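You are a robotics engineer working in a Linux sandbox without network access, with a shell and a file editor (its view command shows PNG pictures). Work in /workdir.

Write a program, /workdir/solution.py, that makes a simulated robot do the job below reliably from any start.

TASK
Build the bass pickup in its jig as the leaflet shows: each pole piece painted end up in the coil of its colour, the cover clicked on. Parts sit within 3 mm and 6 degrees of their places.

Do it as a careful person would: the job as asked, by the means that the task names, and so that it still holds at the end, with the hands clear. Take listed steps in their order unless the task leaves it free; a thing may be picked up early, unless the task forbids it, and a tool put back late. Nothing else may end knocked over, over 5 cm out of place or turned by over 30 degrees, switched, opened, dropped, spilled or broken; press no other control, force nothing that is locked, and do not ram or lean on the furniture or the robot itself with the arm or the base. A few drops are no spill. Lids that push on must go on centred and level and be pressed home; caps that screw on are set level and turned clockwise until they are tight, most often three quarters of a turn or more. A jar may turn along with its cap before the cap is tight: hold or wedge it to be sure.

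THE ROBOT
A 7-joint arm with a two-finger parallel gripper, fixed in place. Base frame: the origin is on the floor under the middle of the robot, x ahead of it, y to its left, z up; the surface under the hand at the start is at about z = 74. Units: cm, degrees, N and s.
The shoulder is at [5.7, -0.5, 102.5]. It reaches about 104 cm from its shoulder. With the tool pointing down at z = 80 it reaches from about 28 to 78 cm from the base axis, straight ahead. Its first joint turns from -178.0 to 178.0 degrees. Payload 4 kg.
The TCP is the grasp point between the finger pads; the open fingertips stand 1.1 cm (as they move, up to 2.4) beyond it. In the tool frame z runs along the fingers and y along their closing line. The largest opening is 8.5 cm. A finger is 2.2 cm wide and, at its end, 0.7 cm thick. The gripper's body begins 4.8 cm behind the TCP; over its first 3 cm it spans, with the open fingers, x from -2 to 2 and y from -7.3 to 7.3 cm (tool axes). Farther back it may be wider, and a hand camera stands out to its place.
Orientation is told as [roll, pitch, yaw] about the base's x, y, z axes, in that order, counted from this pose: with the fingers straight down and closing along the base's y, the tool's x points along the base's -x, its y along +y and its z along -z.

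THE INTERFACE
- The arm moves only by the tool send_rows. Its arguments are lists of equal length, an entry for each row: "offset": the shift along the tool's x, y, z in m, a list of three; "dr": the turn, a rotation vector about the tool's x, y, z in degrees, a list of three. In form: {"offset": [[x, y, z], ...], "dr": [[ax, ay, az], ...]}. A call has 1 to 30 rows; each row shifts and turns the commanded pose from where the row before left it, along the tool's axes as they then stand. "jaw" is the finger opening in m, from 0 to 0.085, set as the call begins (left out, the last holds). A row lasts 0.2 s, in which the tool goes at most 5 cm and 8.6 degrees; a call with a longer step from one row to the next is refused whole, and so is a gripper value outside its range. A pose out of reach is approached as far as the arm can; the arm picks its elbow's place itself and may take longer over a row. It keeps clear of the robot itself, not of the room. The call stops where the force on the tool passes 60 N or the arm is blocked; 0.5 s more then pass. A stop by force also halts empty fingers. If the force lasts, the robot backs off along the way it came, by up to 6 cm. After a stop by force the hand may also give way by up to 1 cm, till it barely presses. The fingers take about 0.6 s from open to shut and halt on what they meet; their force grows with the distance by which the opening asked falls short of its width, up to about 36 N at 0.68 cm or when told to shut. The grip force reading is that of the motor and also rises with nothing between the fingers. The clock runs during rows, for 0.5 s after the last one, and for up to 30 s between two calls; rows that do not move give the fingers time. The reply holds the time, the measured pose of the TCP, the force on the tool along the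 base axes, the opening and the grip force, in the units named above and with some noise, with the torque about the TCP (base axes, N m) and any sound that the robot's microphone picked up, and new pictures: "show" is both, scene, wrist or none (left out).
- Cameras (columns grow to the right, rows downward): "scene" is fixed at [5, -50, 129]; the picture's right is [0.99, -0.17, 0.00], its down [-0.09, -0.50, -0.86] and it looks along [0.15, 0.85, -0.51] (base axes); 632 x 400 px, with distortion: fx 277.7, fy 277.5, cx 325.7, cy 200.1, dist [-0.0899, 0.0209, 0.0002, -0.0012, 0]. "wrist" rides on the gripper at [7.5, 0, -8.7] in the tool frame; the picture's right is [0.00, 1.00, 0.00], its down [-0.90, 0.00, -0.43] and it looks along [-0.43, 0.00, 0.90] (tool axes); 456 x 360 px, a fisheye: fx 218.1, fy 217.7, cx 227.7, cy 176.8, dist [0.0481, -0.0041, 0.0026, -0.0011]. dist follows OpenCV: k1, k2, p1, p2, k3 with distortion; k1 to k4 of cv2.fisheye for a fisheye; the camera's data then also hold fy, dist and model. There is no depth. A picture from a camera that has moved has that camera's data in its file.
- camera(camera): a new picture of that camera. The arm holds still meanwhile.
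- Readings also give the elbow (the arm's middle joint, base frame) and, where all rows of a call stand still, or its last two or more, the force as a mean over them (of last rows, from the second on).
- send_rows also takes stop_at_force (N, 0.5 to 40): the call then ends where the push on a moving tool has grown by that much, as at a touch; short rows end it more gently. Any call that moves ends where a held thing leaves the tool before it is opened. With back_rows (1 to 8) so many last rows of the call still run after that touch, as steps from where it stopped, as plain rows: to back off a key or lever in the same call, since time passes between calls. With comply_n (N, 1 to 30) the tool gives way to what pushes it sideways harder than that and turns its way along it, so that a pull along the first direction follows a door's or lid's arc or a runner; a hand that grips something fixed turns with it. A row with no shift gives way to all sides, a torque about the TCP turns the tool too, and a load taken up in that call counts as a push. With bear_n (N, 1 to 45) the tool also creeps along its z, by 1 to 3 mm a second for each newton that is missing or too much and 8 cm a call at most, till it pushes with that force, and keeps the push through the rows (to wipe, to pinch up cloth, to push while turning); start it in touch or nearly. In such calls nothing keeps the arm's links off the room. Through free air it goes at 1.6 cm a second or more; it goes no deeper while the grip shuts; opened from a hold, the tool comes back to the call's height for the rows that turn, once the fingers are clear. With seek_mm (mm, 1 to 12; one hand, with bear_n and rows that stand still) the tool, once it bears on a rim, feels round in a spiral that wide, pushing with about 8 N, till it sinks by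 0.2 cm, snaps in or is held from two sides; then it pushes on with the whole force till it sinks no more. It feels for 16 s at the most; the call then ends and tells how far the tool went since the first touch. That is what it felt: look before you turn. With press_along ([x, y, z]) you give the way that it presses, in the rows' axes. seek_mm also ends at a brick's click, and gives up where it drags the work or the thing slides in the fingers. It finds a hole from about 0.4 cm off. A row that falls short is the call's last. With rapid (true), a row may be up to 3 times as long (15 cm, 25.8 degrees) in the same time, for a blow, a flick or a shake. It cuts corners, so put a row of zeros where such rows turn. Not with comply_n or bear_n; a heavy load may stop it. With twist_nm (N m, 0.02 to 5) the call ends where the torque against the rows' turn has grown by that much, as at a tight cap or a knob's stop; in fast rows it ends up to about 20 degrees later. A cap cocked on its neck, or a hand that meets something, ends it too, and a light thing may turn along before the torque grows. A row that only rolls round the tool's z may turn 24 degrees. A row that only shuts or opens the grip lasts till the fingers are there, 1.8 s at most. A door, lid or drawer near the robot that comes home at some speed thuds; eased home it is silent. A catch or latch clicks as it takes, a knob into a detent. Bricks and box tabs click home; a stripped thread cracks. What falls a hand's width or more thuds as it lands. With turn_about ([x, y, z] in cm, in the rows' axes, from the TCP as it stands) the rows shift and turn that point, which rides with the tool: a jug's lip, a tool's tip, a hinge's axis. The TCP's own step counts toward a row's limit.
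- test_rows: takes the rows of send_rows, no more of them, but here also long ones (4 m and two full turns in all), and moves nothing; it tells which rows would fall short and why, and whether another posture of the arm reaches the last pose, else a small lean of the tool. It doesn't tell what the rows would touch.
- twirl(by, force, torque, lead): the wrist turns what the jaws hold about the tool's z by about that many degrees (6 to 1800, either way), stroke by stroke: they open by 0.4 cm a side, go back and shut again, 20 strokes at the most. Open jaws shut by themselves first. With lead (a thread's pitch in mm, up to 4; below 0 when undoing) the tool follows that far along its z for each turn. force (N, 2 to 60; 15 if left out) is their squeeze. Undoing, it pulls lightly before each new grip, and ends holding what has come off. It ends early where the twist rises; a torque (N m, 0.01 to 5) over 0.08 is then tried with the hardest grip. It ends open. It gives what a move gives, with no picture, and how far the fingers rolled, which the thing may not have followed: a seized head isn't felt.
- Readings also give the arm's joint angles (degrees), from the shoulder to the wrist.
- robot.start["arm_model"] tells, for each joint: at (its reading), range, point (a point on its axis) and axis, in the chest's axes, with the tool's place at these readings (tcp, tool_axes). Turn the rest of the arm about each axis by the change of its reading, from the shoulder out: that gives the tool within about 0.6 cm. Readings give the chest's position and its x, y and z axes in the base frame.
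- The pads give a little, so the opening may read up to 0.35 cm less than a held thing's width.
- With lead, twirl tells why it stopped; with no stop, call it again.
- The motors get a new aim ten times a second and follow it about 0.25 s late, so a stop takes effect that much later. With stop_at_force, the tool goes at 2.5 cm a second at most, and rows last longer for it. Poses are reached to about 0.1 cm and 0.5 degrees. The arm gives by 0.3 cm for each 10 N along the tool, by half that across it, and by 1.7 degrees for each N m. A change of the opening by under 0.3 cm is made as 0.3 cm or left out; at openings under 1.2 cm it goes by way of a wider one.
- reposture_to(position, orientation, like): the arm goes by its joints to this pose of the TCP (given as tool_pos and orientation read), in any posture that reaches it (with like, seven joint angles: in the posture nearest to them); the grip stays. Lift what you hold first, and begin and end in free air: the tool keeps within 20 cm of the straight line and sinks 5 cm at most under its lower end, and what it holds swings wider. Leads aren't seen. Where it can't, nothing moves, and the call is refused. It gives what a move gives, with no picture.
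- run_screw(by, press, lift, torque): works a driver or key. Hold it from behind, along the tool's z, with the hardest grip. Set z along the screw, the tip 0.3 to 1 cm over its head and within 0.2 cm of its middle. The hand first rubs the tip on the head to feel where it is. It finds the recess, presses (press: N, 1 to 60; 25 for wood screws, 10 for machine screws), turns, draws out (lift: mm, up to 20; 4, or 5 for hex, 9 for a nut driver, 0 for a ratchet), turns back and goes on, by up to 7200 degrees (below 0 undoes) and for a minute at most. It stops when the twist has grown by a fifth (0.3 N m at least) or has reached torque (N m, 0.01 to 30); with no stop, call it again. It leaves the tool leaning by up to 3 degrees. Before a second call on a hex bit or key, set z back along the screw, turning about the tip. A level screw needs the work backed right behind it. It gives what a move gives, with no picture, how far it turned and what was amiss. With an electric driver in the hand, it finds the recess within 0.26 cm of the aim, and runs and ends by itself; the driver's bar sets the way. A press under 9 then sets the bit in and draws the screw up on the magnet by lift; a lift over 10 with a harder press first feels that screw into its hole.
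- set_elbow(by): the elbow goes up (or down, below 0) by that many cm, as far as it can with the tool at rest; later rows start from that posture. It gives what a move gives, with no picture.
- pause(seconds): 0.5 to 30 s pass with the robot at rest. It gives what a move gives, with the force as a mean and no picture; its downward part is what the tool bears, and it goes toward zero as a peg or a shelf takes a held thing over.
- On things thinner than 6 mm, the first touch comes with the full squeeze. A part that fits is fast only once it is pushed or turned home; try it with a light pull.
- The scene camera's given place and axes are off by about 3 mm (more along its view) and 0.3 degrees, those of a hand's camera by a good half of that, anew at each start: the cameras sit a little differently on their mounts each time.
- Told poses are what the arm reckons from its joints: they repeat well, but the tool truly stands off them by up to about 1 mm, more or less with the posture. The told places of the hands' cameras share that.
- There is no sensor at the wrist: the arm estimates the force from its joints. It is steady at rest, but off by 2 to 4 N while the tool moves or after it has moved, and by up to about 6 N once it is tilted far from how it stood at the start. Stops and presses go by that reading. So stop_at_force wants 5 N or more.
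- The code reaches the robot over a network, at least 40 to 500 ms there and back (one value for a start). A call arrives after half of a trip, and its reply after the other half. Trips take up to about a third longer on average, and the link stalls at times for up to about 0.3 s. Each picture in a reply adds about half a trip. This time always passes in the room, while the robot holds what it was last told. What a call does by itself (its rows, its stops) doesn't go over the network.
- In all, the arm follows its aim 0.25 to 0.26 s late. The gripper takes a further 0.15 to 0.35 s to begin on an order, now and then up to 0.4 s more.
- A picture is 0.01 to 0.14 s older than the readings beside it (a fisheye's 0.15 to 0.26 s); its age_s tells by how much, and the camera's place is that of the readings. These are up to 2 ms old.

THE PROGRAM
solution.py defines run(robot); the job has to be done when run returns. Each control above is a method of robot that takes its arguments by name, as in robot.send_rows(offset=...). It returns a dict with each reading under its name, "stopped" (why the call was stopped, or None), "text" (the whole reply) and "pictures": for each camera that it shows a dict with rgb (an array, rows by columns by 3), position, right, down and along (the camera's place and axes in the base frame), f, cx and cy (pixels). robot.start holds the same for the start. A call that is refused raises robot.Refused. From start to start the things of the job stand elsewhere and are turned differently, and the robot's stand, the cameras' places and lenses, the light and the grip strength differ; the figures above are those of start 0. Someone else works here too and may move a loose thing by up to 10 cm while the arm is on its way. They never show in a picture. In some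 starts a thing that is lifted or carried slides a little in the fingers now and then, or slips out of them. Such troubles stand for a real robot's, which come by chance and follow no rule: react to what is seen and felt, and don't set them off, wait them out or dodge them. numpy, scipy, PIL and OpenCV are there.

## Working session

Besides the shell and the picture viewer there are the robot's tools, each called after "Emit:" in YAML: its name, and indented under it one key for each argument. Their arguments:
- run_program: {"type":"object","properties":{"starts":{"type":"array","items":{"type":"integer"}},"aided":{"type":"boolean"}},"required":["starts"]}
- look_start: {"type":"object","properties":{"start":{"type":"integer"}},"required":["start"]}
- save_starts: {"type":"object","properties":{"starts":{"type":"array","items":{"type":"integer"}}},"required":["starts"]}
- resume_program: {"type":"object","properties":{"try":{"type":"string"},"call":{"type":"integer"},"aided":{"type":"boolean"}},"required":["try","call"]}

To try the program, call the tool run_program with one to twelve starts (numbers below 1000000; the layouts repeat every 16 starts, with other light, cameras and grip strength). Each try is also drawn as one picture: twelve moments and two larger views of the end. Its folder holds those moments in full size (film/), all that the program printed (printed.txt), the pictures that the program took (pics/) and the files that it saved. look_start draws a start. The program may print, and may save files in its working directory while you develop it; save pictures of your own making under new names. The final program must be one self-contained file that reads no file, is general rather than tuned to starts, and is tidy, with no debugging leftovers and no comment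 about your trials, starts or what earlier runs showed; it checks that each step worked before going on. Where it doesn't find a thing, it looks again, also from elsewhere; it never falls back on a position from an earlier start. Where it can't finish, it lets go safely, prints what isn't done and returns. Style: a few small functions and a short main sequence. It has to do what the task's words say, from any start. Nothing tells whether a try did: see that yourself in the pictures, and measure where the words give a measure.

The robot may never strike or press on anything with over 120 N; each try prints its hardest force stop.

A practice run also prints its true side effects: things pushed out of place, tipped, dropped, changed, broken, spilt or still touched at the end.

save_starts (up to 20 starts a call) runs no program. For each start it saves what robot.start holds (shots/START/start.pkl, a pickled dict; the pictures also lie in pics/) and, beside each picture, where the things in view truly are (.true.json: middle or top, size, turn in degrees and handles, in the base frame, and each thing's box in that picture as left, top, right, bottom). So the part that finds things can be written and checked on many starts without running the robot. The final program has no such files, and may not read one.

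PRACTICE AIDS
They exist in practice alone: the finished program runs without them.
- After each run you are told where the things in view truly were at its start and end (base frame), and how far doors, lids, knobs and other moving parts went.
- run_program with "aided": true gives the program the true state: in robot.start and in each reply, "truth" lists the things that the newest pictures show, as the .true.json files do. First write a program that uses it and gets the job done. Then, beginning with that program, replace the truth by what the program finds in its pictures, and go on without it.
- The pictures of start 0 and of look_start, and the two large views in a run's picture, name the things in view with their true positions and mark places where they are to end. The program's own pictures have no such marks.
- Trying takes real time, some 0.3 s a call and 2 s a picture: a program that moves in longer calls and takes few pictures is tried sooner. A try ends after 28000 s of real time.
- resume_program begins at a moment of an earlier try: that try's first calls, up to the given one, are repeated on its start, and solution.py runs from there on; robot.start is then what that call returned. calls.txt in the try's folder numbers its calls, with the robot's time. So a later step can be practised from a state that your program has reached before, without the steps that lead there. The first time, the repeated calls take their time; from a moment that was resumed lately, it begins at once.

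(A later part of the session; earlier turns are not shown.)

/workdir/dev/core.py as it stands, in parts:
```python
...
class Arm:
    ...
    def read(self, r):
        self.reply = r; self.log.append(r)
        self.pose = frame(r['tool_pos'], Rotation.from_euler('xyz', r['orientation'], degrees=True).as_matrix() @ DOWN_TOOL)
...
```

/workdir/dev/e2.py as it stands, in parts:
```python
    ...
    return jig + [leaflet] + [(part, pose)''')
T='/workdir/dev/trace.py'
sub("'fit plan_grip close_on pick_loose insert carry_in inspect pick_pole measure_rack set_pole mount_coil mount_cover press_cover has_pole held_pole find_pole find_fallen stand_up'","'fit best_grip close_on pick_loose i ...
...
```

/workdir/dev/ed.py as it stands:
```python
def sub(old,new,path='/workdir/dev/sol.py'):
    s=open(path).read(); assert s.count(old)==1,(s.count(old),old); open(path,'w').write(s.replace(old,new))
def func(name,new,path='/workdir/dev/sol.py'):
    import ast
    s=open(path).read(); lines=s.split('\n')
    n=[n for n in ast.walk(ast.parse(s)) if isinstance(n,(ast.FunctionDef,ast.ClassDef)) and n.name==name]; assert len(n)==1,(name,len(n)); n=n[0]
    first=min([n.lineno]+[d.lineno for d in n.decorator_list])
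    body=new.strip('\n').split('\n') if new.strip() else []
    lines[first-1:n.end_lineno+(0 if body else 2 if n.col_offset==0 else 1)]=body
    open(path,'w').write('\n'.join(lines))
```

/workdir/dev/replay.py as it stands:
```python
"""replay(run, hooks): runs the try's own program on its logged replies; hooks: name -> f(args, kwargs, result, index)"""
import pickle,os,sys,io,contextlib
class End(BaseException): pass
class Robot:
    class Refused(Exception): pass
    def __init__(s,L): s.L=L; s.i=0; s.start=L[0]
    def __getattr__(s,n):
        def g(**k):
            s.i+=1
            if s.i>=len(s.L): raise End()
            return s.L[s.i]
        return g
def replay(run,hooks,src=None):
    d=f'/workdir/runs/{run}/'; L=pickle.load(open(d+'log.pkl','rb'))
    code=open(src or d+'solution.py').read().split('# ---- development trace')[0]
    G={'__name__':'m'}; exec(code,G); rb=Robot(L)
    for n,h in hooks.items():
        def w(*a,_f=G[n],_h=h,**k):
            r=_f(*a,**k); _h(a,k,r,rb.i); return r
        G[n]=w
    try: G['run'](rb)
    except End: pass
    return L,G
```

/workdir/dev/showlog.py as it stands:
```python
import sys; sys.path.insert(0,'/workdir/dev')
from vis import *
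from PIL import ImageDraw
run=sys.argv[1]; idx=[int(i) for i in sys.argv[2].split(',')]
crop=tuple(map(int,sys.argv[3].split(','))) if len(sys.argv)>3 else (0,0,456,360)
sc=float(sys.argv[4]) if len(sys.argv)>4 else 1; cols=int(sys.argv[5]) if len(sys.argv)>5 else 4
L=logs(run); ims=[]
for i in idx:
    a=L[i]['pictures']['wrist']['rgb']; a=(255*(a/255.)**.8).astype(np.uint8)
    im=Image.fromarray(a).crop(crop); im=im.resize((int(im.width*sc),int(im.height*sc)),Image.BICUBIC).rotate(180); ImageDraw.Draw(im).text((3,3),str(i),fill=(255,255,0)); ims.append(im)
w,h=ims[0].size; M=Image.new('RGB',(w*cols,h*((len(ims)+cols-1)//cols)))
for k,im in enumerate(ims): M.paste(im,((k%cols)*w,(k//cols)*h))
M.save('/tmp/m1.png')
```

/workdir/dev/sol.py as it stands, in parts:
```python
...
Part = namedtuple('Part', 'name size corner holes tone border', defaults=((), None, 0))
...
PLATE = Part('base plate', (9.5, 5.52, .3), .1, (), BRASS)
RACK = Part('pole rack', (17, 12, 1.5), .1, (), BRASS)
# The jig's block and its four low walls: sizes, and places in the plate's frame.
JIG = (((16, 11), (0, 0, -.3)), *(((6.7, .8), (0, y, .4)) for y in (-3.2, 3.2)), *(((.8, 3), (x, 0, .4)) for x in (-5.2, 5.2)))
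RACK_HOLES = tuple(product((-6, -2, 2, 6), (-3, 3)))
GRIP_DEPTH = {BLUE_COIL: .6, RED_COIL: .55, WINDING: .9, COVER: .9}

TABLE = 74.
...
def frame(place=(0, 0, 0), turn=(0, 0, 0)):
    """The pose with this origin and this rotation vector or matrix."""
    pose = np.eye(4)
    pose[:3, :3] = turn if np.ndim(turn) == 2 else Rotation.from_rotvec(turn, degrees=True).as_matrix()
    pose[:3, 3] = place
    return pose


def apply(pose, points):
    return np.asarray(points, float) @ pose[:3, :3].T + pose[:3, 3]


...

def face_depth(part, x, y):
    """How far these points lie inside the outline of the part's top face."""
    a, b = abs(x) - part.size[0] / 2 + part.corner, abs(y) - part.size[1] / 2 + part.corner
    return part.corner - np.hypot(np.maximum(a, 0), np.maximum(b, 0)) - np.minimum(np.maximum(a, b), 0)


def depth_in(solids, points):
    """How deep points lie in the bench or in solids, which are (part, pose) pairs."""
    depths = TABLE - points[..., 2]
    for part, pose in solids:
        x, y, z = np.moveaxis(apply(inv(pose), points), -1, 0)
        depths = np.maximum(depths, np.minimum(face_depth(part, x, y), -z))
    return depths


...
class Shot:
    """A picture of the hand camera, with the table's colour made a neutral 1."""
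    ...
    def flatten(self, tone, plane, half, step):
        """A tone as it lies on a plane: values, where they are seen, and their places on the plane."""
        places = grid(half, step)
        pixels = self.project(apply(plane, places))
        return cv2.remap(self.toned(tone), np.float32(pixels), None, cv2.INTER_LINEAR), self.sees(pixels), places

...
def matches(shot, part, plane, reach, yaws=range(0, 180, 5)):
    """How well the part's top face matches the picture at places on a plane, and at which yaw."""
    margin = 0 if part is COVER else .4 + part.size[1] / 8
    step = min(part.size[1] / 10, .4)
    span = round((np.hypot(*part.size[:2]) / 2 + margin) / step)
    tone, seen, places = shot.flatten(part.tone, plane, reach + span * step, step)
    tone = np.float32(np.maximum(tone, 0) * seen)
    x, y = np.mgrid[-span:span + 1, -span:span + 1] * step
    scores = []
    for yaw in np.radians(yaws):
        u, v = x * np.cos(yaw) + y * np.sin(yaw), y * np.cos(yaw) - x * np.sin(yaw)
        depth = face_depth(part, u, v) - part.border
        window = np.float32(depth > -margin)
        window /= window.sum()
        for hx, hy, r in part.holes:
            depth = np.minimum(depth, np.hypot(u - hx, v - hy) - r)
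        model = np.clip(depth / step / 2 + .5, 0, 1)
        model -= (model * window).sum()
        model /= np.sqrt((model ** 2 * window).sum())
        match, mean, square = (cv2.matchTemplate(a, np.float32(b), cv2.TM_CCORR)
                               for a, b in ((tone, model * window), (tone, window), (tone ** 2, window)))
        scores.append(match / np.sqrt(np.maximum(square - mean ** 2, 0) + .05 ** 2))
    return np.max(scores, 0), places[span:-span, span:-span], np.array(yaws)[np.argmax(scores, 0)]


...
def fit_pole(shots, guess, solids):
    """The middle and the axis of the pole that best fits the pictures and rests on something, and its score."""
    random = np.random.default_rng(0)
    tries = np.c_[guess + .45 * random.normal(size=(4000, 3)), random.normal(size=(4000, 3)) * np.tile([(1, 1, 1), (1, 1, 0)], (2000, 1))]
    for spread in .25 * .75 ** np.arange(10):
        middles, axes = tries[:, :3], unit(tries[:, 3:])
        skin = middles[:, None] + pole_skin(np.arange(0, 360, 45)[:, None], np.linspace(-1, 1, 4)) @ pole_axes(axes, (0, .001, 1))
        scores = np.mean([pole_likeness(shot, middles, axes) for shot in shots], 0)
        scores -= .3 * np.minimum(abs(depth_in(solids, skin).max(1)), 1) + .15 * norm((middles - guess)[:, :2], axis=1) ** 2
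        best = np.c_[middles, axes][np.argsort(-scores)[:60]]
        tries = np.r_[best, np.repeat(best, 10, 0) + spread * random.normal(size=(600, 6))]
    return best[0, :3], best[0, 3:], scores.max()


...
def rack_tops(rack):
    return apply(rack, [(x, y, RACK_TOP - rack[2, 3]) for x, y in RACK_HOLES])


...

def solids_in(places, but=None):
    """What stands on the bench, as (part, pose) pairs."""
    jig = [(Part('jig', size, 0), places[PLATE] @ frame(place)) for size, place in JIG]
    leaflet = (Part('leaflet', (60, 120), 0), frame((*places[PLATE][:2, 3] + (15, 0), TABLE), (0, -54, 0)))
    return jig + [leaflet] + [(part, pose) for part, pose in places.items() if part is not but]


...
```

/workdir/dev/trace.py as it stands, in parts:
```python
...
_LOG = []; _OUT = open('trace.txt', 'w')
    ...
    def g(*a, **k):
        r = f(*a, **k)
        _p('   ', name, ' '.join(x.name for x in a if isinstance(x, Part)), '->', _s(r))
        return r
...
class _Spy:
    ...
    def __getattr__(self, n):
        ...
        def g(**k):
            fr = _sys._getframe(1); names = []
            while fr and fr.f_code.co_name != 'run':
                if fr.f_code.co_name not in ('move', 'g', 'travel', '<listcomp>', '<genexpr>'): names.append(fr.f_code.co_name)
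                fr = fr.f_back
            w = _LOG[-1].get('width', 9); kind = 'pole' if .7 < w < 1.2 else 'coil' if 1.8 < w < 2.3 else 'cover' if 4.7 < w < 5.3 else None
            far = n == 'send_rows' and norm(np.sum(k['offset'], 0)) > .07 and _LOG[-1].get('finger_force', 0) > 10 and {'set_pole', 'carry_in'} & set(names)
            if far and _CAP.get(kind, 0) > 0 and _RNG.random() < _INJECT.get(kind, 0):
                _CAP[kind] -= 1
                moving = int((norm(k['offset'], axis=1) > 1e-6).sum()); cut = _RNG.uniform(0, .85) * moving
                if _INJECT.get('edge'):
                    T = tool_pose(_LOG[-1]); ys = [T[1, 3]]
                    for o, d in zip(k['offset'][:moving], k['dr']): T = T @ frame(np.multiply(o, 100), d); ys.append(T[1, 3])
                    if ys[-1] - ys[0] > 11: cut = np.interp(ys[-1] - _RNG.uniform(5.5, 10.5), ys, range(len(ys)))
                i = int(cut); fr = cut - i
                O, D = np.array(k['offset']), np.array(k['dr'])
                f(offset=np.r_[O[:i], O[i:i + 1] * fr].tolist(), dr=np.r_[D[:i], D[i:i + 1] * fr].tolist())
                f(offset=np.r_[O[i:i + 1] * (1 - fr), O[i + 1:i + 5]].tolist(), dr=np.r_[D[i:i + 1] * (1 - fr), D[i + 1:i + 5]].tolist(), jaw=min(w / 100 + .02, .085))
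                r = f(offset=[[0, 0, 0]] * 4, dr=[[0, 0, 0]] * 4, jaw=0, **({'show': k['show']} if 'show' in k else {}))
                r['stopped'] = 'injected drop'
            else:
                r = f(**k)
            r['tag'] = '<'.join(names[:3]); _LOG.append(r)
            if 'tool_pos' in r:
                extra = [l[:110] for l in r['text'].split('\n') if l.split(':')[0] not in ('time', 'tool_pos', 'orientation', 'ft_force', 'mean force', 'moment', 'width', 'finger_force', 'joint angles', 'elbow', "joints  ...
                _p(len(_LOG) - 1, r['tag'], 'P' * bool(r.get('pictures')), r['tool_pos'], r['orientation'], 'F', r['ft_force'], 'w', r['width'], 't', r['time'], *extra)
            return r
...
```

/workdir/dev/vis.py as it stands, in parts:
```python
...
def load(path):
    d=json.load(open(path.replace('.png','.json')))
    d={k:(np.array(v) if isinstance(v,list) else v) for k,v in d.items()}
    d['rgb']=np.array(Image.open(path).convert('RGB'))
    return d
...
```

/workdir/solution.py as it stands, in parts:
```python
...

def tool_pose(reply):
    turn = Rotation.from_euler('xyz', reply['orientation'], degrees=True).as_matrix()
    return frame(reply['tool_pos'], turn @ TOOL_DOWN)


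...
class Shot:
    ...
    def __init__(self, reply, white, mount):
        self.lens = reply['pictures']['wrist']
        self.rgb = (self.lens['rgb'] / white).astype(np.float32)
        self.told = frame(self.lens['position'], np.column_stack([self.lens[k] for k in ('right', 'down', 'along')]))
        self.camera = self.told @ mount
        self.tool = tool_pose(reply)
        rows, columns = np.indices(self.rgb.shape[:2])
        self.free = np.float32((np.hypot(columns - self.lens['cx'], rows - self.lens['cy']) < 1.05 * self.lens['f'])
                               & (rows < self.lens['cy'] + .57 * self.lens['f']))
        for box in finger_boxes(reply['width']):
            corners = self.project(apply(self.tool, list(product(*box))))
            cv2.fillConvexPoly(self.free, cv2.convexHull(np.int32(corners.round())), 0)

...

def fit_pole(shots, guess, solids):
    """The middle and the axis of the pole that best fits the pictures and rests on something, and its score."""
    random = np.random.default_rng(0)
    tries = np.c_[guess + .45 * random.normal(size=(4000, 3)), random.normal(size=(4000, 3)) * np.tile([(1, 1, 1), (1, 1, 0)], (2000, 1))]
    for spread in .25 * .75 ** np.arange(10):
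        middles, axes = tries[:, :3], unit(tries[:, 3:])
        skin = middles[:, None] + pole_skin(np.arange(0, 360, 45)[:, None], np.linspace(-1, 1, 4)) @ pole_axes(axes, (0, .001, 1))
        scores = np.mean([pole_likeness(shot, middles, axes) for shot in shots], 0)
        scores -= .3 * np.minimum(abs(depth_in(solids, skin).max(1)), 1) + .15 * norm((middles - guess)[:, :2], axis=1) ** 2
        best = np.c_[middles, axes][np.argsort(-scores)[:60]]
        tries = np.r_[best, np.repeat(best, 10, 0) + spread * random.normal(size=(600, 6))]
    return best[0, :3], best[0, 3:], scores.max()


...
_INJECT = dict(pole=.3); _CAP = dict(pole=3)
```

```bash
J=/tmp/bash_jobs.1000/cdc9d7557641; ls $J; cat $J/stdout $J/stderr | tail -40; ps aux | grep fpset | head; free -m; ls -la /workdir/runs/037_start157/log.pkl
```

```text
pid
stderr
stdout
waiter
2
agent     8324  0.0  0.0   4320  2668 ?        S    21:46   0:00 grep fpset
               total        used        free      shared  buff/cache   available
Mem:            3984        3299         771          13          76         685
Swap:              0           0           0
-rw-r--r-- 1 agent agent 129787948 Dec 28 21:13 /workdir/runs/037_start157/log.pkl
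```

```bash
kill -- -$(cat /tmp/bash_jobs.1000/cdc9d7557641/pid); sleep 1; df -h /workdir /tmp | tail -2; cd /workdir/dev; cat > fpset.py <<'E'
"""fpset.py RUN_startN: logs the inputs of each fit_pole call, with the truth"""
import sys,pickle,os,numpy as np
run=sys.argv[1]; d=f'/workdir/runs/{run}/'; L=pickle.load(open(d+'log.pkl','rb'))
from replay import Robot,End
G={'__name__':'m'}; exec(open(d+'solution.py').read().split('# ---- development trace')[0],G); rb=Robot(L); out=[]
S0=G['Shot'].__init__
def init(s,reply,white,mount): S0(s,reply,white,mount); s.args=({k:reply[k] for k in ('pictures','tool_pos','orientation','width')},white,mount)
G['Shot'].__init__=init; f=G['fit_pole']
def h(shots,guess,solids):
    r=f(shots,guess,solids); T0=[]
    for t in [t for j in range(rb.i,rb.i-12,-1) for t in L[j].get('truth') or [] if 'pole p' in t['name']]:
        if all(np.linalg.norm(np.subtract(t['centre'],u['centre']))>.6 for u in T0): T0.append(t)
    out.append(dict(run=run,i=rb.i,shots=[s.args for s in shots],guess=guess,solids=[(tuple(p),T) for p,T in solids],old=r,poles=T0))
    return r
G['fit_pole']=h
try: G['run'](rb)
except End: pass
os.makedirs('/workdir/dev/fp',exist_ok=True); pickle.dump(out,open(f'/workdir/dev/fp/{run}.pkl','wb')); print(run,len(out))
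E
export OMP_NUM_THREADS=1 OPENBLAS_NUM_THREADS=1; time (ls ../runs | grep ^037 | xargs -P2 -n1 python3 fpset.py)
```

```text
/dev/vda        252G  9.1G   73G  12% /
/dev/vda        252G  9.1G   73G  12% /
037_start146 9
037_start144 15
037_start147 11
037_start150 14
037_start151 9
037_start153 9
037_start156 13
037_start158 9
037_start157 17
037_start159 8
real	6m10.235s
user	11m0.385s
sys	0m33.905s
```

```bash
cd /workdir/dev; cat > fpev.py <<'E'
import sys,glob,pickle,numpy as np,importlib
M=importlib.import_module(sys.argv[2] if len(sys.argv)>2 else 'sol')
parts={p.name:p for p in (M.RACK,M.PLATE,M.BLUE_COIL,M.RED_COIL,M.COVER)}
E=[]
for f in sorted(glob.glob(f'fp/{sys.argv[1]}*.pkl')):
    for o in pickle.load(open(f,'rb')):
        if '--old' in sys.argv: m,a,s=o['old']
        else: m,a,s=M.fit_pole([M.Shot(*x) for x in o['shots']],o['guess'],[(parts.get(p[0],M.Part(*p)),T) for p,T in o['solids']])
        t=min(o['poles'],key=lambda t:np.linalg.norm((t['centre']-o['guess'])[:2]))
        e=m-t['centre']; tilt=np.degrees(np.arccos(abs(a[2]))); dt=tilt-min(t['tilt'],180-t['tilt']); g=o['guess']-t['centre']
        E.append((np.linalg.norm(e),abs(dt),s,np.linalg.norm(g[:2])))
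        if np.linalg.norm(e)>.25 or s<.5 or abs(dt)>12: print(o['run'][4:],o['i'],t['centre'],t['tilt'],'guess',g.round(1),'err',e.round(2),'tilt %.0f s %.2f'%(tilt,s))
E=np.array(E); print(len(E),np.median(E,0).round(2),np.percentile(E,90,0).round(2))
E
python3 fpev.py 037 sol --old
```

```text
start147 146 [63.6, 19.9, 74.5] 90 guess [ 0.2 -0.1  0. ] err [0.19 1.11 0.09] tilt 84 s 0.32
start150 181 [72.9, -0.1, 74.9] 121 guess [-0.1 -0.2 -0.4] err [ 0.07 -0.01  0.21] tilt 43 s 0.82
start150 206 [73.4, -0.2, 74.9] 118 guess [-0.3 -0.4 -0.4] err [-0.01 -0.03  0.17] tilt 47 s 0.79
start150 231 [73.9, -0.4, 74.8] 113 guess [-0.  -0.  -0.3] err [ 0.02 -0.11  0.26] tilt 47 s 0.83
start150 256 [74.0, -0.5, 74.8] 111 guess [ 0.   0.2 -0.3] err [ 0.05 -0.04  0.25] tilt 46 s 0.84
start153 111 [63.4, 5.6, 77.1] 91 guess [-0.2 -0.5  0. ] err [ 0.09 -0.54  0.62] tilt 34 s 0.67
start156 292 [57.9, 3.5, 74.5] 90 guess [0.4 0.2 0. ] err [0.84 0.15 0.62] tilt 38 s 0.18
start157 100 [63.2, 26.5, 75.9] 26 guess [ 0.5 -0.6  0.1] err [0.14 0.08 0.73] tilt 14 s 0.56
start157 125 [63.2, 26.5, 75.9] 26 guess [ 0.5 -0.6  0.1] err [0.24 0.02 0.74] tilt 12 s 0.56
start157 150 [63.2, 26.5, 75.9] 25 guess [ 0.5 -0.8  0.1] err [ 0.2  -0.02  0.73] tilt 12 s 0.52
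start157 175 [63.2, 26.4, 75.9] 26 guess [ 0.5 -0.7  0.1] err [0.22 0.1  0.71] tilt 12 s 0.53
start157 200 [63.2, 26.5, 75.9] 22 guess [ 0.4 -0.6  0.1] err [0.1  0.07 0.74] tilt 14 s 0.57
start157 225 [63.2, 26.5, 75.9] 22 guess [ 0.5 -0.8  0.1] err [0.15 0.02 0.71] tilt 15 s 0.49
start157 377 [67.9, 15.5, 74.9] 122 guess [-0.3 -0.6 -0.4] err [-0.04  0.01  0.43] tilt 30 s 0.78
start157 402 [67.8, 15.5, 74.9] 122 guess [-0.2 -0.4 -0.4] err [-0.02 -0.08  0.26] tilt 29 s 0.83
start157 427 [68.1, 15.4, 74.9] 120 guess [-0.2 -0.3 -0.4] err [-0.    0.1   0.18] tilt 45 s 0.76
start157 452 [68.2, 15.3, 74.9] 117 guess [-0.4 -0.1 -0.4] err [-0.04  0.06  0.21] tilt 47 s 0.81
start157 477 [68.2, 15.2, 74.8] 115 guess [-0.3 -0.1 -0.3] err [0.   0.08 0.29] tilt 49 s 0.74
114 [0.08 1.27 0.81 0.29] [ 0.28 14.17  0.94  0.59]
```

```bash
cd /workdir/dev; python3 brief.py 037_start157 356 490 | cut -c1-230;  python3 brief.py 037_start150 160 270 | cut -c1-230; grep -E "^(38[0-4]|40[5-9]|43[1-3]) " ../runs/037_start157/trace.txt | cut -c1-150; python3 showlog.py 037_start157 368,371,374,377 128,0,328,200 1.6 4
```

```text
356 set_pole<fill_coil<fill_ 67.28 0.15 83.35 w 0.0 injected drop  |  [blueP [67.9, 15.5, 74.9] 115 t122] [red coil [64.9, 3.0, 77.6] 90 t0]
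357 jaws<let_go<set_pole 67.28 0.15 83.35 w 1.0   | 
377 look<view<measure_pole 67.65 16.92 81.45 w 8.47   | measure_pole blue coil -> [67.86, 15.51, 75.33] [-0.01, -0.51, -0.86] ; best_grip  -> -23.73 (67.86 15.05 77.94 yaw 89.4 tilt 10.0) 2.06
384 close_on<move_pole<stand 67.88 15.03 80.52 w 2.08   | close_on  -> False
402 look<view<measure_pole 67.68 17.04 81.5 w 8.53   | measure_pole blue coil -> [67.78, 15.42, 75.16] [-0.01, -0.48, -0.87] ; best_grip  -> -16.98 (67.81 15.92 78.09 yaw 88.4 tilt 10.0) 2.07
409 close_on<move_pole<stand 67.65 15.87 80.57 w 2.08   | close_on  -> False
427 look<view<measure_pole 67.93 17.1 81.47 w 8.53   | measure_pole blue coil -> [68.1, 15.5, 75.08] [-0.12, -0.7, -0.7] ; best_grip  -> -0.67 (67.11 14.84 77.39 yaw -9.3 tilt 20.0) 3.41
434 close_on<move_pole<stand 67.15 14.87 79.84 w 3.48   | close_on  -> False [blueP [68.2, 15.4, 74.9] 150 t119]
452 look<view<measure_pole 67.76 17.28 81.49 w 8.53   | measure_pole blue coil -> [68.16, 15.36, 75.11] [-0.12, -0.72, -0.69] ; best_grip  -> -1.85 (68.16 14.55 77.34 yaw -9.0 tilt 20.0) 3.41
459 close_on<move_pole<stand 68.26 14.58 79.85 w 3.48   | close_on  -> False
477 look<view<measure_pole 67.93 17.09 81.51 w 8.53   | measure_pole blue coil -> [68.2, 15.28, 75.09] [-0.14, -0.75, -0.65] ; best_grip  -> 3.57 (69.18 14.67 77.36 yaw 10.9 tilt 20.0) 3.40
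484 close_on<move_pole<stand 69.15 14.78 79.9 w 3.48   | close_on  -> False [blueP [67.8, 15.0, 74.5] 130 t90]
160 set_pole<fill_coil<fill_ 70.58 -9.74 83.25 w 0.0 injected drop  |  [redP [72.9, -0.1, 74.9] 62 t121]
161 jaws<let_go<set_pole 70.58 -9.73 83.25 w 1.0   | 
181 look<view<measure_pole 72.85 1.69 81.52 w 8.53   | measure_pole red coil -> [72.97, -0.11, 75.11] [0.02, -0.68, -0.73] ; best_grip  -> -8.16 (72.97 -1.00 77.54 yaw 92.2 tilt 20.0) 2.08
188 close_on<move_pole<stand 72.94 -0.96 80.04 w 2.08   | close_on  -> False [redP [73.4, -0.2, 74.9] 153 t118]
206 look<view<measure_pole 73.13 1.39 81.52 w 8.47   | measure_pole red coil -> [73.39, -0.23, 75.07] [-0.05, -0.73, -0.68] ; best_grip  -> -3.82 (73.42 -0.21 77.78 yaw 85.9 tilt 10.0) 2.08
213 close_on<move_pole<stand 73.32 -0.23 80.24 w 2.08   | close_on  -> False [redP [73.9, -0.4, 74.8] 176 t113]
231 look<view<measure_pole 73.83 1.53 81.54 w 8.53   | measure_pole red coil -> [73.92, -0.51, 75.06] [-0.26, -0.68, -0.69] ; best_grip  -> -11.52 (73.92 -1.38 77.46 yaw 67.6 tilt 20.0) 2.20
238 close_on<move_pole<stand 73.84 -1.34 79.98 w 2.27   | close_on  -> False
256 look<view<measure_pole 74.04 1.7 81.49 w 8.53   | measure_pole red coil -> [74.05, -0.54, 75.05] [-0.28, -0.66, -0.7] ; best_grip  -> -3.11 (74.43 -0.56 77.78 yaw -114.0 tilt 20.0) 2.22
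263 close_on<move_pole<stand 74.37 -0.58 80.27 w 2.27   | close_on  -> False [redP [79.3, -3.2, 74.5] 153 t90] [blueP [72.2, -11.1, 77.9] -90 t0]
380 move_pole<stand_up<fill_coil  [67.85, 15.05, 80.46] [-0.1, 9.9, -90.8] F [-0.3, -1.7, 0.8] w 2.05 t 765.2
381 close_on<move_pole<stand_up  [67.9, 15.08, 77.98] [-0.1, 9.9, -90.8] F [-0.8, -0.3, 0.0] w 2.05 t 767.6
382 jaws<close_on<move_pole  [67.91, 15.08, 78.0] [-0.1, 9.9, -90.8] F [-0.8, -0.6, 0.5] w 0.0 t 769.6
383 jaws<close_on<move_pole  [67.9, 15.08, 77.98] [-0.1, 9.9, -90.8] F [-1.0, -0.8, -0.5] w 2.08 t 771.2
384 close_on<move_pole<stand_up  [67.88, 15.03, 80.52] [-0.1, 9.9, -90.8] F [-0.2, -0.1, -0.2] w 2.08 t 772.0
405 move_pole<stand_up<fill_coil  [67.75, 15.95, 80.54] [-0.3, 9.8, -91.7] F [0.6, -0.8, -1.4] w 2.12 t 813.0
406 close_on<move_pole<stand_up  [67.76, 15.91, 78.09] [-0.3, 9.9, -91.7] F [0.8, -1.0, -0.7] w 2.12 t 815.5
407 jaws<close_on<move_pole  [67.79, 15.92, 78.14] [-0.2, 9.9, -91.7] F [1.5, -0.5, 0.0] w 0.0 t 817.3
408 jaws<close_on<move_pole  [67.77, 15.91, 78.13] [-0.2, 9.9, -91.7] F [1.5, -0.5, -1.4] w 2.08 t 819.1
409 close_on<move_pole<stand_up  [67.65, 15.87, 80.57] [-0.3, 9.9, -91.7] F [0.4, 0.1, -1.1] w 2.08 t 819.9
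431 close_on<move_pole<stand_up  [67.15, 14.89, 77.35] [-19.7, -3.3, 170.9] F [-0.1, -2.4, 1.7] w 3.45 t 868.1
432 jaws<close_on<move_pole  [67.28, 14.85, 77.81] [-19.9, -3.0, 170.9] F [-0.5, -2.1, 5.7] w 0.0 t 869.9
433 jaws<close_on<move_pole  [67.27, 14.83, 77.8] [-19.9, -3.0, 170.9] F [0.2, -1.5, -0.6] w 3.48 t 872.2
```

View /tmp/m1.png

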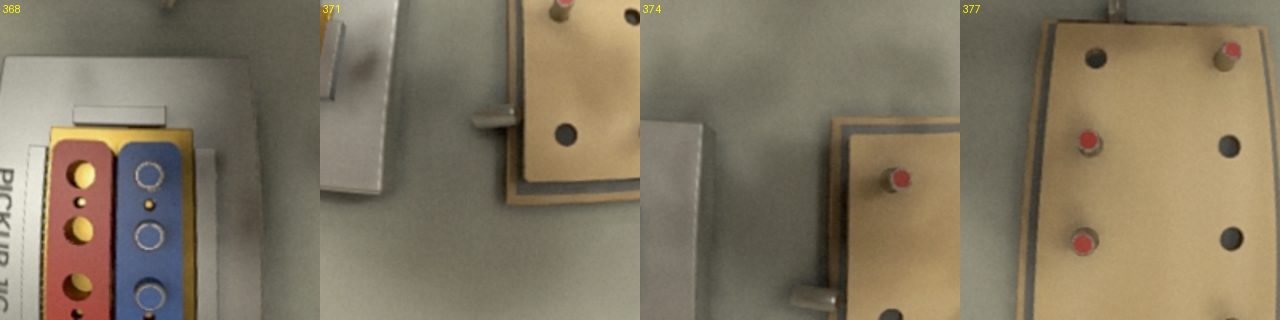

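```bash
cd /workdir/dev; python3 - <<'E'
import pickle,numpy as np,sol as M,cv2
from PIL import Image,ImageDraw
S=pickle.load(open('fp/037_start157.pkl','rb'))
o=[o for o in S if o['i']==377][0]; o2=[o for o in S if o['i']==100][0]
rack=[T for p,T in o['solids'] if p[0]=='pole rack'][0]; print(rack.round(2))
shots=[M.Shot(*x) for x in o['shots']]+[M.Shot(*x) for x in o2['shots']]
print(len(shots),[s.camera[:3,3].round(1) for s in shots])
ims=[]
for s in (shots[1],shots[-4],shots[-3],shots[-1]):
    v,seen,pl=s.flatten(None,rack,10,.0333)
    im=Image.fromarray(np.uint8(np.clip(v*150,0,255))); d=ImageDraw.Draw(im)
    for k in range(-9,10):
        p=(k+10)*30; d.line((p,0,p,12),fill='yellow'); d.line((0,p,12,p),fill='yellow'); d.text((p,12),str(k)); d.text((14,p-5),str(k))
    d.rectangle((4*30,1.5*30,16*30,18.5*30),outline='cyan')
    c=M.apply(np.linalg.inv(rack),s.camera[:3,3]); d.ellipse(((c[1]+10)*30-4,(c[0]+10)*30-4,(c[1]+10)*30+4,(c[0]+10)*30+4),fill='lime'); print(c.round(2))
    ims.append(im)
W=Image.new('RGB',(1202,1202))
for k,im in enumerate(ims): W.paste(im,(k%2*601,k//2*601))
W.save('/tmp/m1.png')
E
grep -h -A12 '"pole rack"' ../shots/0/pics/*scene.true.json | head -30
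```

```text
[[ 3.000e-02 -1.000e+00  0.000e+00  6.599e+01]
 [ 1.000e+00  3.000e-02  0.000e+00  2.467e+01]
 [ 0.000e+00  0.000e+00  1.000e+00  7.550e+01]
 [ 0.000e+00  0.000e+00  0.000e+00  1.000e+00]]
8 [array([67.5,  5.4, 90.3]), array([71.2, 14.8, 90.4]), array([63.2, 14.8, 90.4]), array([67.8, 24.6, 90.3]), array([63.6, 16.4, 91.9]), array([67.3, 25.7, 91.9]), array([59.3, 25.8, 91.8]), array([63.9, 35.4, 92. ])]
[-9.74 -5.52 14.91]
[-8.33  2.13 16.37]
[ 1.09 -1.3  16.38]
[10.72  2.37 16.45]
{"time_s": 0.0, "things": [{"name": "red pickup coil", "centre": [64.3, -24.6, 75.5], "size": [8.2, 2.1, 1.4], "yaw": -80.0, "tilt": 0, "foot_top_z": [74.8, 76.2], "box": [548, 308, 593, 347]}, {"name": "red tipped pole piece", "centre": [68.1, 20.1, 75.8], "size": [1.0, 1.0, 2.1], "yaw": -90.0, "tilt": 0, "foot_top_z": [74.8, 76.9]}, {"name": "red tipped pole piece", "centre": [68.1, 8.1, 75.8], "size": [1.0, 1.0, 2.1], "yaw": -90.0, "tilt": 0, "foot_top_z": [74.8, 76.9]}, {"name": "blue pickup coil", "centre": [69.5, -27.5, 75.5], "size": [8.2, 2.1, 1.4], "yaw": -86.0, "tilt": 0, "foot_top_z": [74.8, 76.2], "box": [576, 314, 625, 356]}, {"name": "blue tipped pole piece", "centre": [68.1, 12.1, 75.8], "size": [1.0, 1.0, 2.1], "yaw": -90.0, "tilt": 0, "foot_top_z": [74.8, 76.9]}, {"name": "pickup cover", "centre": [75.5, -23.1, 75.6], "size": [9.1, 5.1, 1.7], "yaw": -84.0, "tilt": 0, "foot_top_z": [74.8, 76.5], "box": [574, 292, 633, 335]}, {"name": "pickup base plate", "centre": [71.0, -7.0, 77.2], "size": [9.6, 5.6, 1.3], "yaw": -90.0, "tilt": 0, "foot_top_z": [76.6, 77.9], "box": [515, 251, 559, 280]}, {"name": "pickup jig", "centre": [71.0, -7.0, 75.6], "size": [16.0, 11.0, 3.3], "yaw": -90.0, "tilt": 0, "foot_top_z": [74.0, 77.3], "box": [497, 244, 577, 298]}, {"name": "pole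 rack", "centre": [71.1, 14.1, 74.7], "size": [17.0, 12.0, 1.5], "yaw": -90.0, "tilt": 0, "foot_top_z": [74.0, 75.5], "box": [456, 211, 519, 246]}, {"name": "coil board", "centre": [71.0, -27.0, 74.4], "size": [15.0, 22.0, 0.8], "yaw": -90.0, "tilt": 0, "foot_top_z": [74.0, 74.8], "box": [531, 297, 650, 382]}]}
```

View /tmp/m1.png

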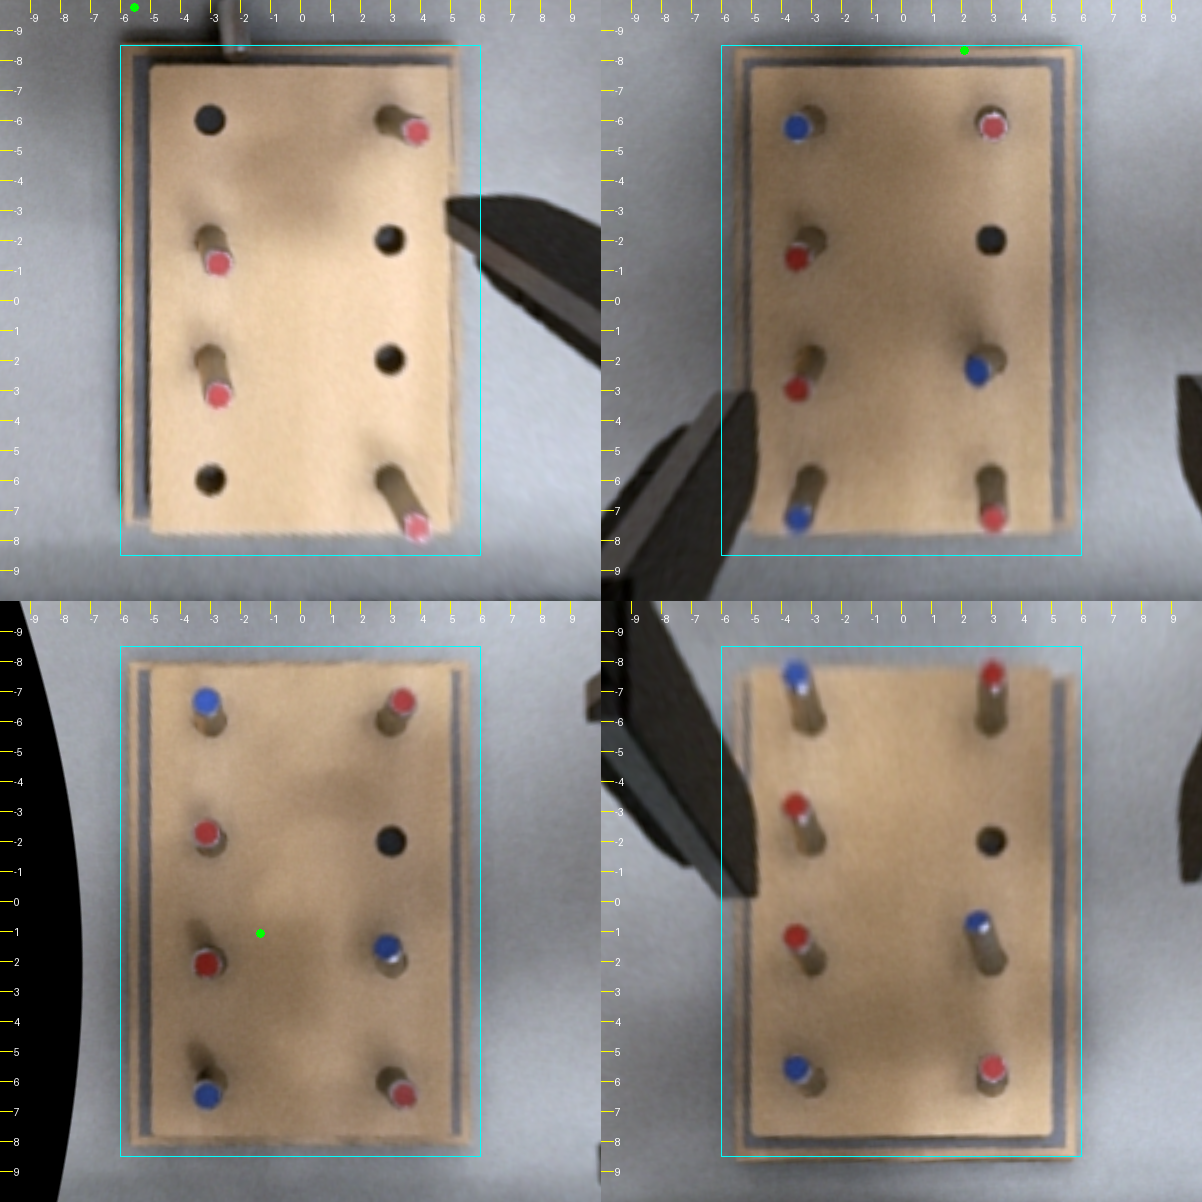

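```bash
cd /workdir/dev; python3 - <<'E'
from ed import *
sub('''# The jig's block and its four low walls: sizes, and places in the plate's frame.
JIG = (((16, 11), (0, 0, -.3)), *(((6.7, .8), (0, y, .4)) for y in (-3.2, 3.2)), *(((.8, 3), (x, 0, .4)) for x in (-5.2, 5.2)))
RACK_HOLES = tuple(product((-6, -2, 2, 6), (-3, 3)))
''','''RACK_HOLES = tuple(product((-6, -2, 2, 6), (-3, 3), [.58]))
# The blocks that make up the rack, and the plate with its jig, and their places in these things' frames.
BLOCKS = {RACK: [(Part('block', (15.6, 10), 0, RACK_HOLES), (0, 0, 0)), (RACK, (0, 0, -.75))],
          PLATE: [(PLATE, (0, 0, 0)), (Part('jig', (16, 11), 0), (0, 0, -.3)),
                  *((Part('long wall', (6.7, .8), 0), (0, y, .4)) for y in (-3.2, 3.2)),
                  *((Part('short wall', (.8, 3), 0), (x, 0, .4)) for x in (-5.2, 5.2))]}
''')
sub("for x, y in RACK_HOLES])","for x, y, _ in RACK_HOLES])")
func('face_depth','''def face_depth(part, x, y, bored=False):
    """How far these points lie inside the outline of the part's top face and, if bored, outside its holes."""
    a, b = abs(x) - part.size[0] / 2 + part.corner, abs(y) - part.size[1] / 2 + part.corner
    depth = part.corner - np.hypot(np.maximum(a, 0), np.maximum(b, 0)) - np.minimum(np.maximum(a, b), 0)
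    for u, v, radius in part.holes * bored:
        depth = np.minimum(depth, np.hypot(x - u, y - v) - radius)
    return depth
''')
func('depth_in','''def depth_in(solids, points, bored=False):
    """How deep points lie in the bench or in solids, which are (part, pose) pairs."""
    depths = TABLE - points[..., 2]
    for part, pose in solids:
        x, y, z = np.moveaxis(apply(inv(pose), points), -1, 0)
        depths = np.maximum(depths, np.minimum(face_depth(part, x, y, bored), -z))
    return depths
''')
sub('''        depth = face_depth(part, u, v) - part.border
        window = np.float32(depth > -margin)
        window /= window.sum()
        for hx, hy, r in part.holes:
            depth = np.minimum(depth, np.hypot(u - hx, v - hy) - r)
        model = np.clip(depth / step / 2 + .5, 0, 1)
''','''        window = np.float32(face_depth(part, u, v) - part.border > -margin)
        window /= window.sum()
        model = np.clip((face_depth(part, u, v, bored=True) - part.border) / step / 2 + .5, 0, 1)
''')
func('solids_in','''def solids_in(places, but=None):
    """What stands on the bench, as (part, pose) pairs."""
    leaflet = (Part('leaflet', (60, 120), 0), frame((*places[PLATE][:2, 3] + (15, 0), TABLE), (0, -54, 0)))
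    return [leaflet] + [(block, pose @ frame(place)) for part, pose in places.items() if part is not but
                        for block, place in BLOCKS.get(part, [(part, (0, 0, 0))])]
''')
sub("abs(depth_in(solids, skin).max(1))","abs(depth_in(solids, skin, bored=True).max(1))")
s=open('fpev.py').read()
s=s.replace("[(parts.get(p[0],M.Part(*p)),T) for p,T in o['solids']]","sol(o)").replace("E=[]\n","""E=[]
def sol(o):
    P={parts[p[0]]:T for p,T in o['solids'] if p[0] in parts}
    for p,T in o['solids']:
        if p[0]=='block': P[M.RACK]=T
    return M.solids_in(P)
""")
open('fpev.py','w').write(s)
E
export OMP_NUM_THREADS=1 OPENBLAS_NUM_THREADS=1; time python3 fpev.py 037
```

```text
start147 146 [63.6, 19.9, 74.5] 90 guess [ 0.2 -0.1  0. ] err [0.21 1.12 0.1 ] tilt 84 s 0.32
start153 111 [63.4, 5.6, 77.1] 91 guess [-0.2 -0.5  0. ] err [ 0.09 -0.54  0.62] tilt 34 s 0.67
start156 292 [57.9, 3.5, 74.5] 90 guess [0.4 0.2 0. ] err [0.84 0.15 0.62] tilt 38 s 0.18
start157 100 [63.2, 26.5, 75.9] 26 guess [ 0.5 -0.6  0.1] err [ 0.07 -0.19 -0.17] tilt 15 s 0.61
start157 175 [63.2, 26.4, 75.9] 26 guess [ 0.5 -0.7  0.1] err [ 0.1  -0.05 -0.05] tilt 14 s 0.58
start157 377 [67.9, 15.5, 74.9] 122 guess [-0.3 -0.6 -0.4] err [-0.03  0.13  0.16] tilt 46 s 0.79
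114 [0.08 1.21 0.82 0.29] [0.16 8.97 0.94 0.59]
real	1m31.583s
user	1m24.768s
sys	0m8.281s
```

```bash
cd /workdir/dev; python3 - <<'E'
from ed import *
sub('''            else:
                r = f(**k)
''','''            elif (n == 'send_rows' and kind and _LOG[-1].get('finger_force', 0) > 10 and _LOG[-1].get('tag', '').startswith('jaws<close_on<pick')
                  and {'set_pole', 'carry_in'} & set(names) and _CAP.get(kind, 0) > 0 and _RNG.random() < _INJECT.get('lift' + kind, 0)):
                _CAP[kind] -= 1
                f(offset=[[0, 0, -_RNG.uniform(.005, .016)]] * 3, dr=[[0, 0, 0]] * 3)
                f(offset=[[*_RNG.normal(0, .002, 2), 0]], dr=[[*np.clip(_RNG.normal(0, 2, 2), -5, 5), 0]])
                f(offset=[[0, 0, 0]] * 3, dr=[[0, 0, 0]] * 3, jaw=min(w / 100 + .005, .085))
                f(offset=[[0, 0, -.01]] * 2, dr=[[0, 0, 0]] * 2)
                r = f(offset=[[0, 0, 0]] * 4, dr=[[0, 0, 0]] * 4, jaw=0)
                r['stopped'] = 'injected drop'
            else:
                r = f(**k)
''','/workdir/dev/trace.py')
E
cd ..; ./mk "liftpole=.6" "pole=6"
```

```text
(no output)
```

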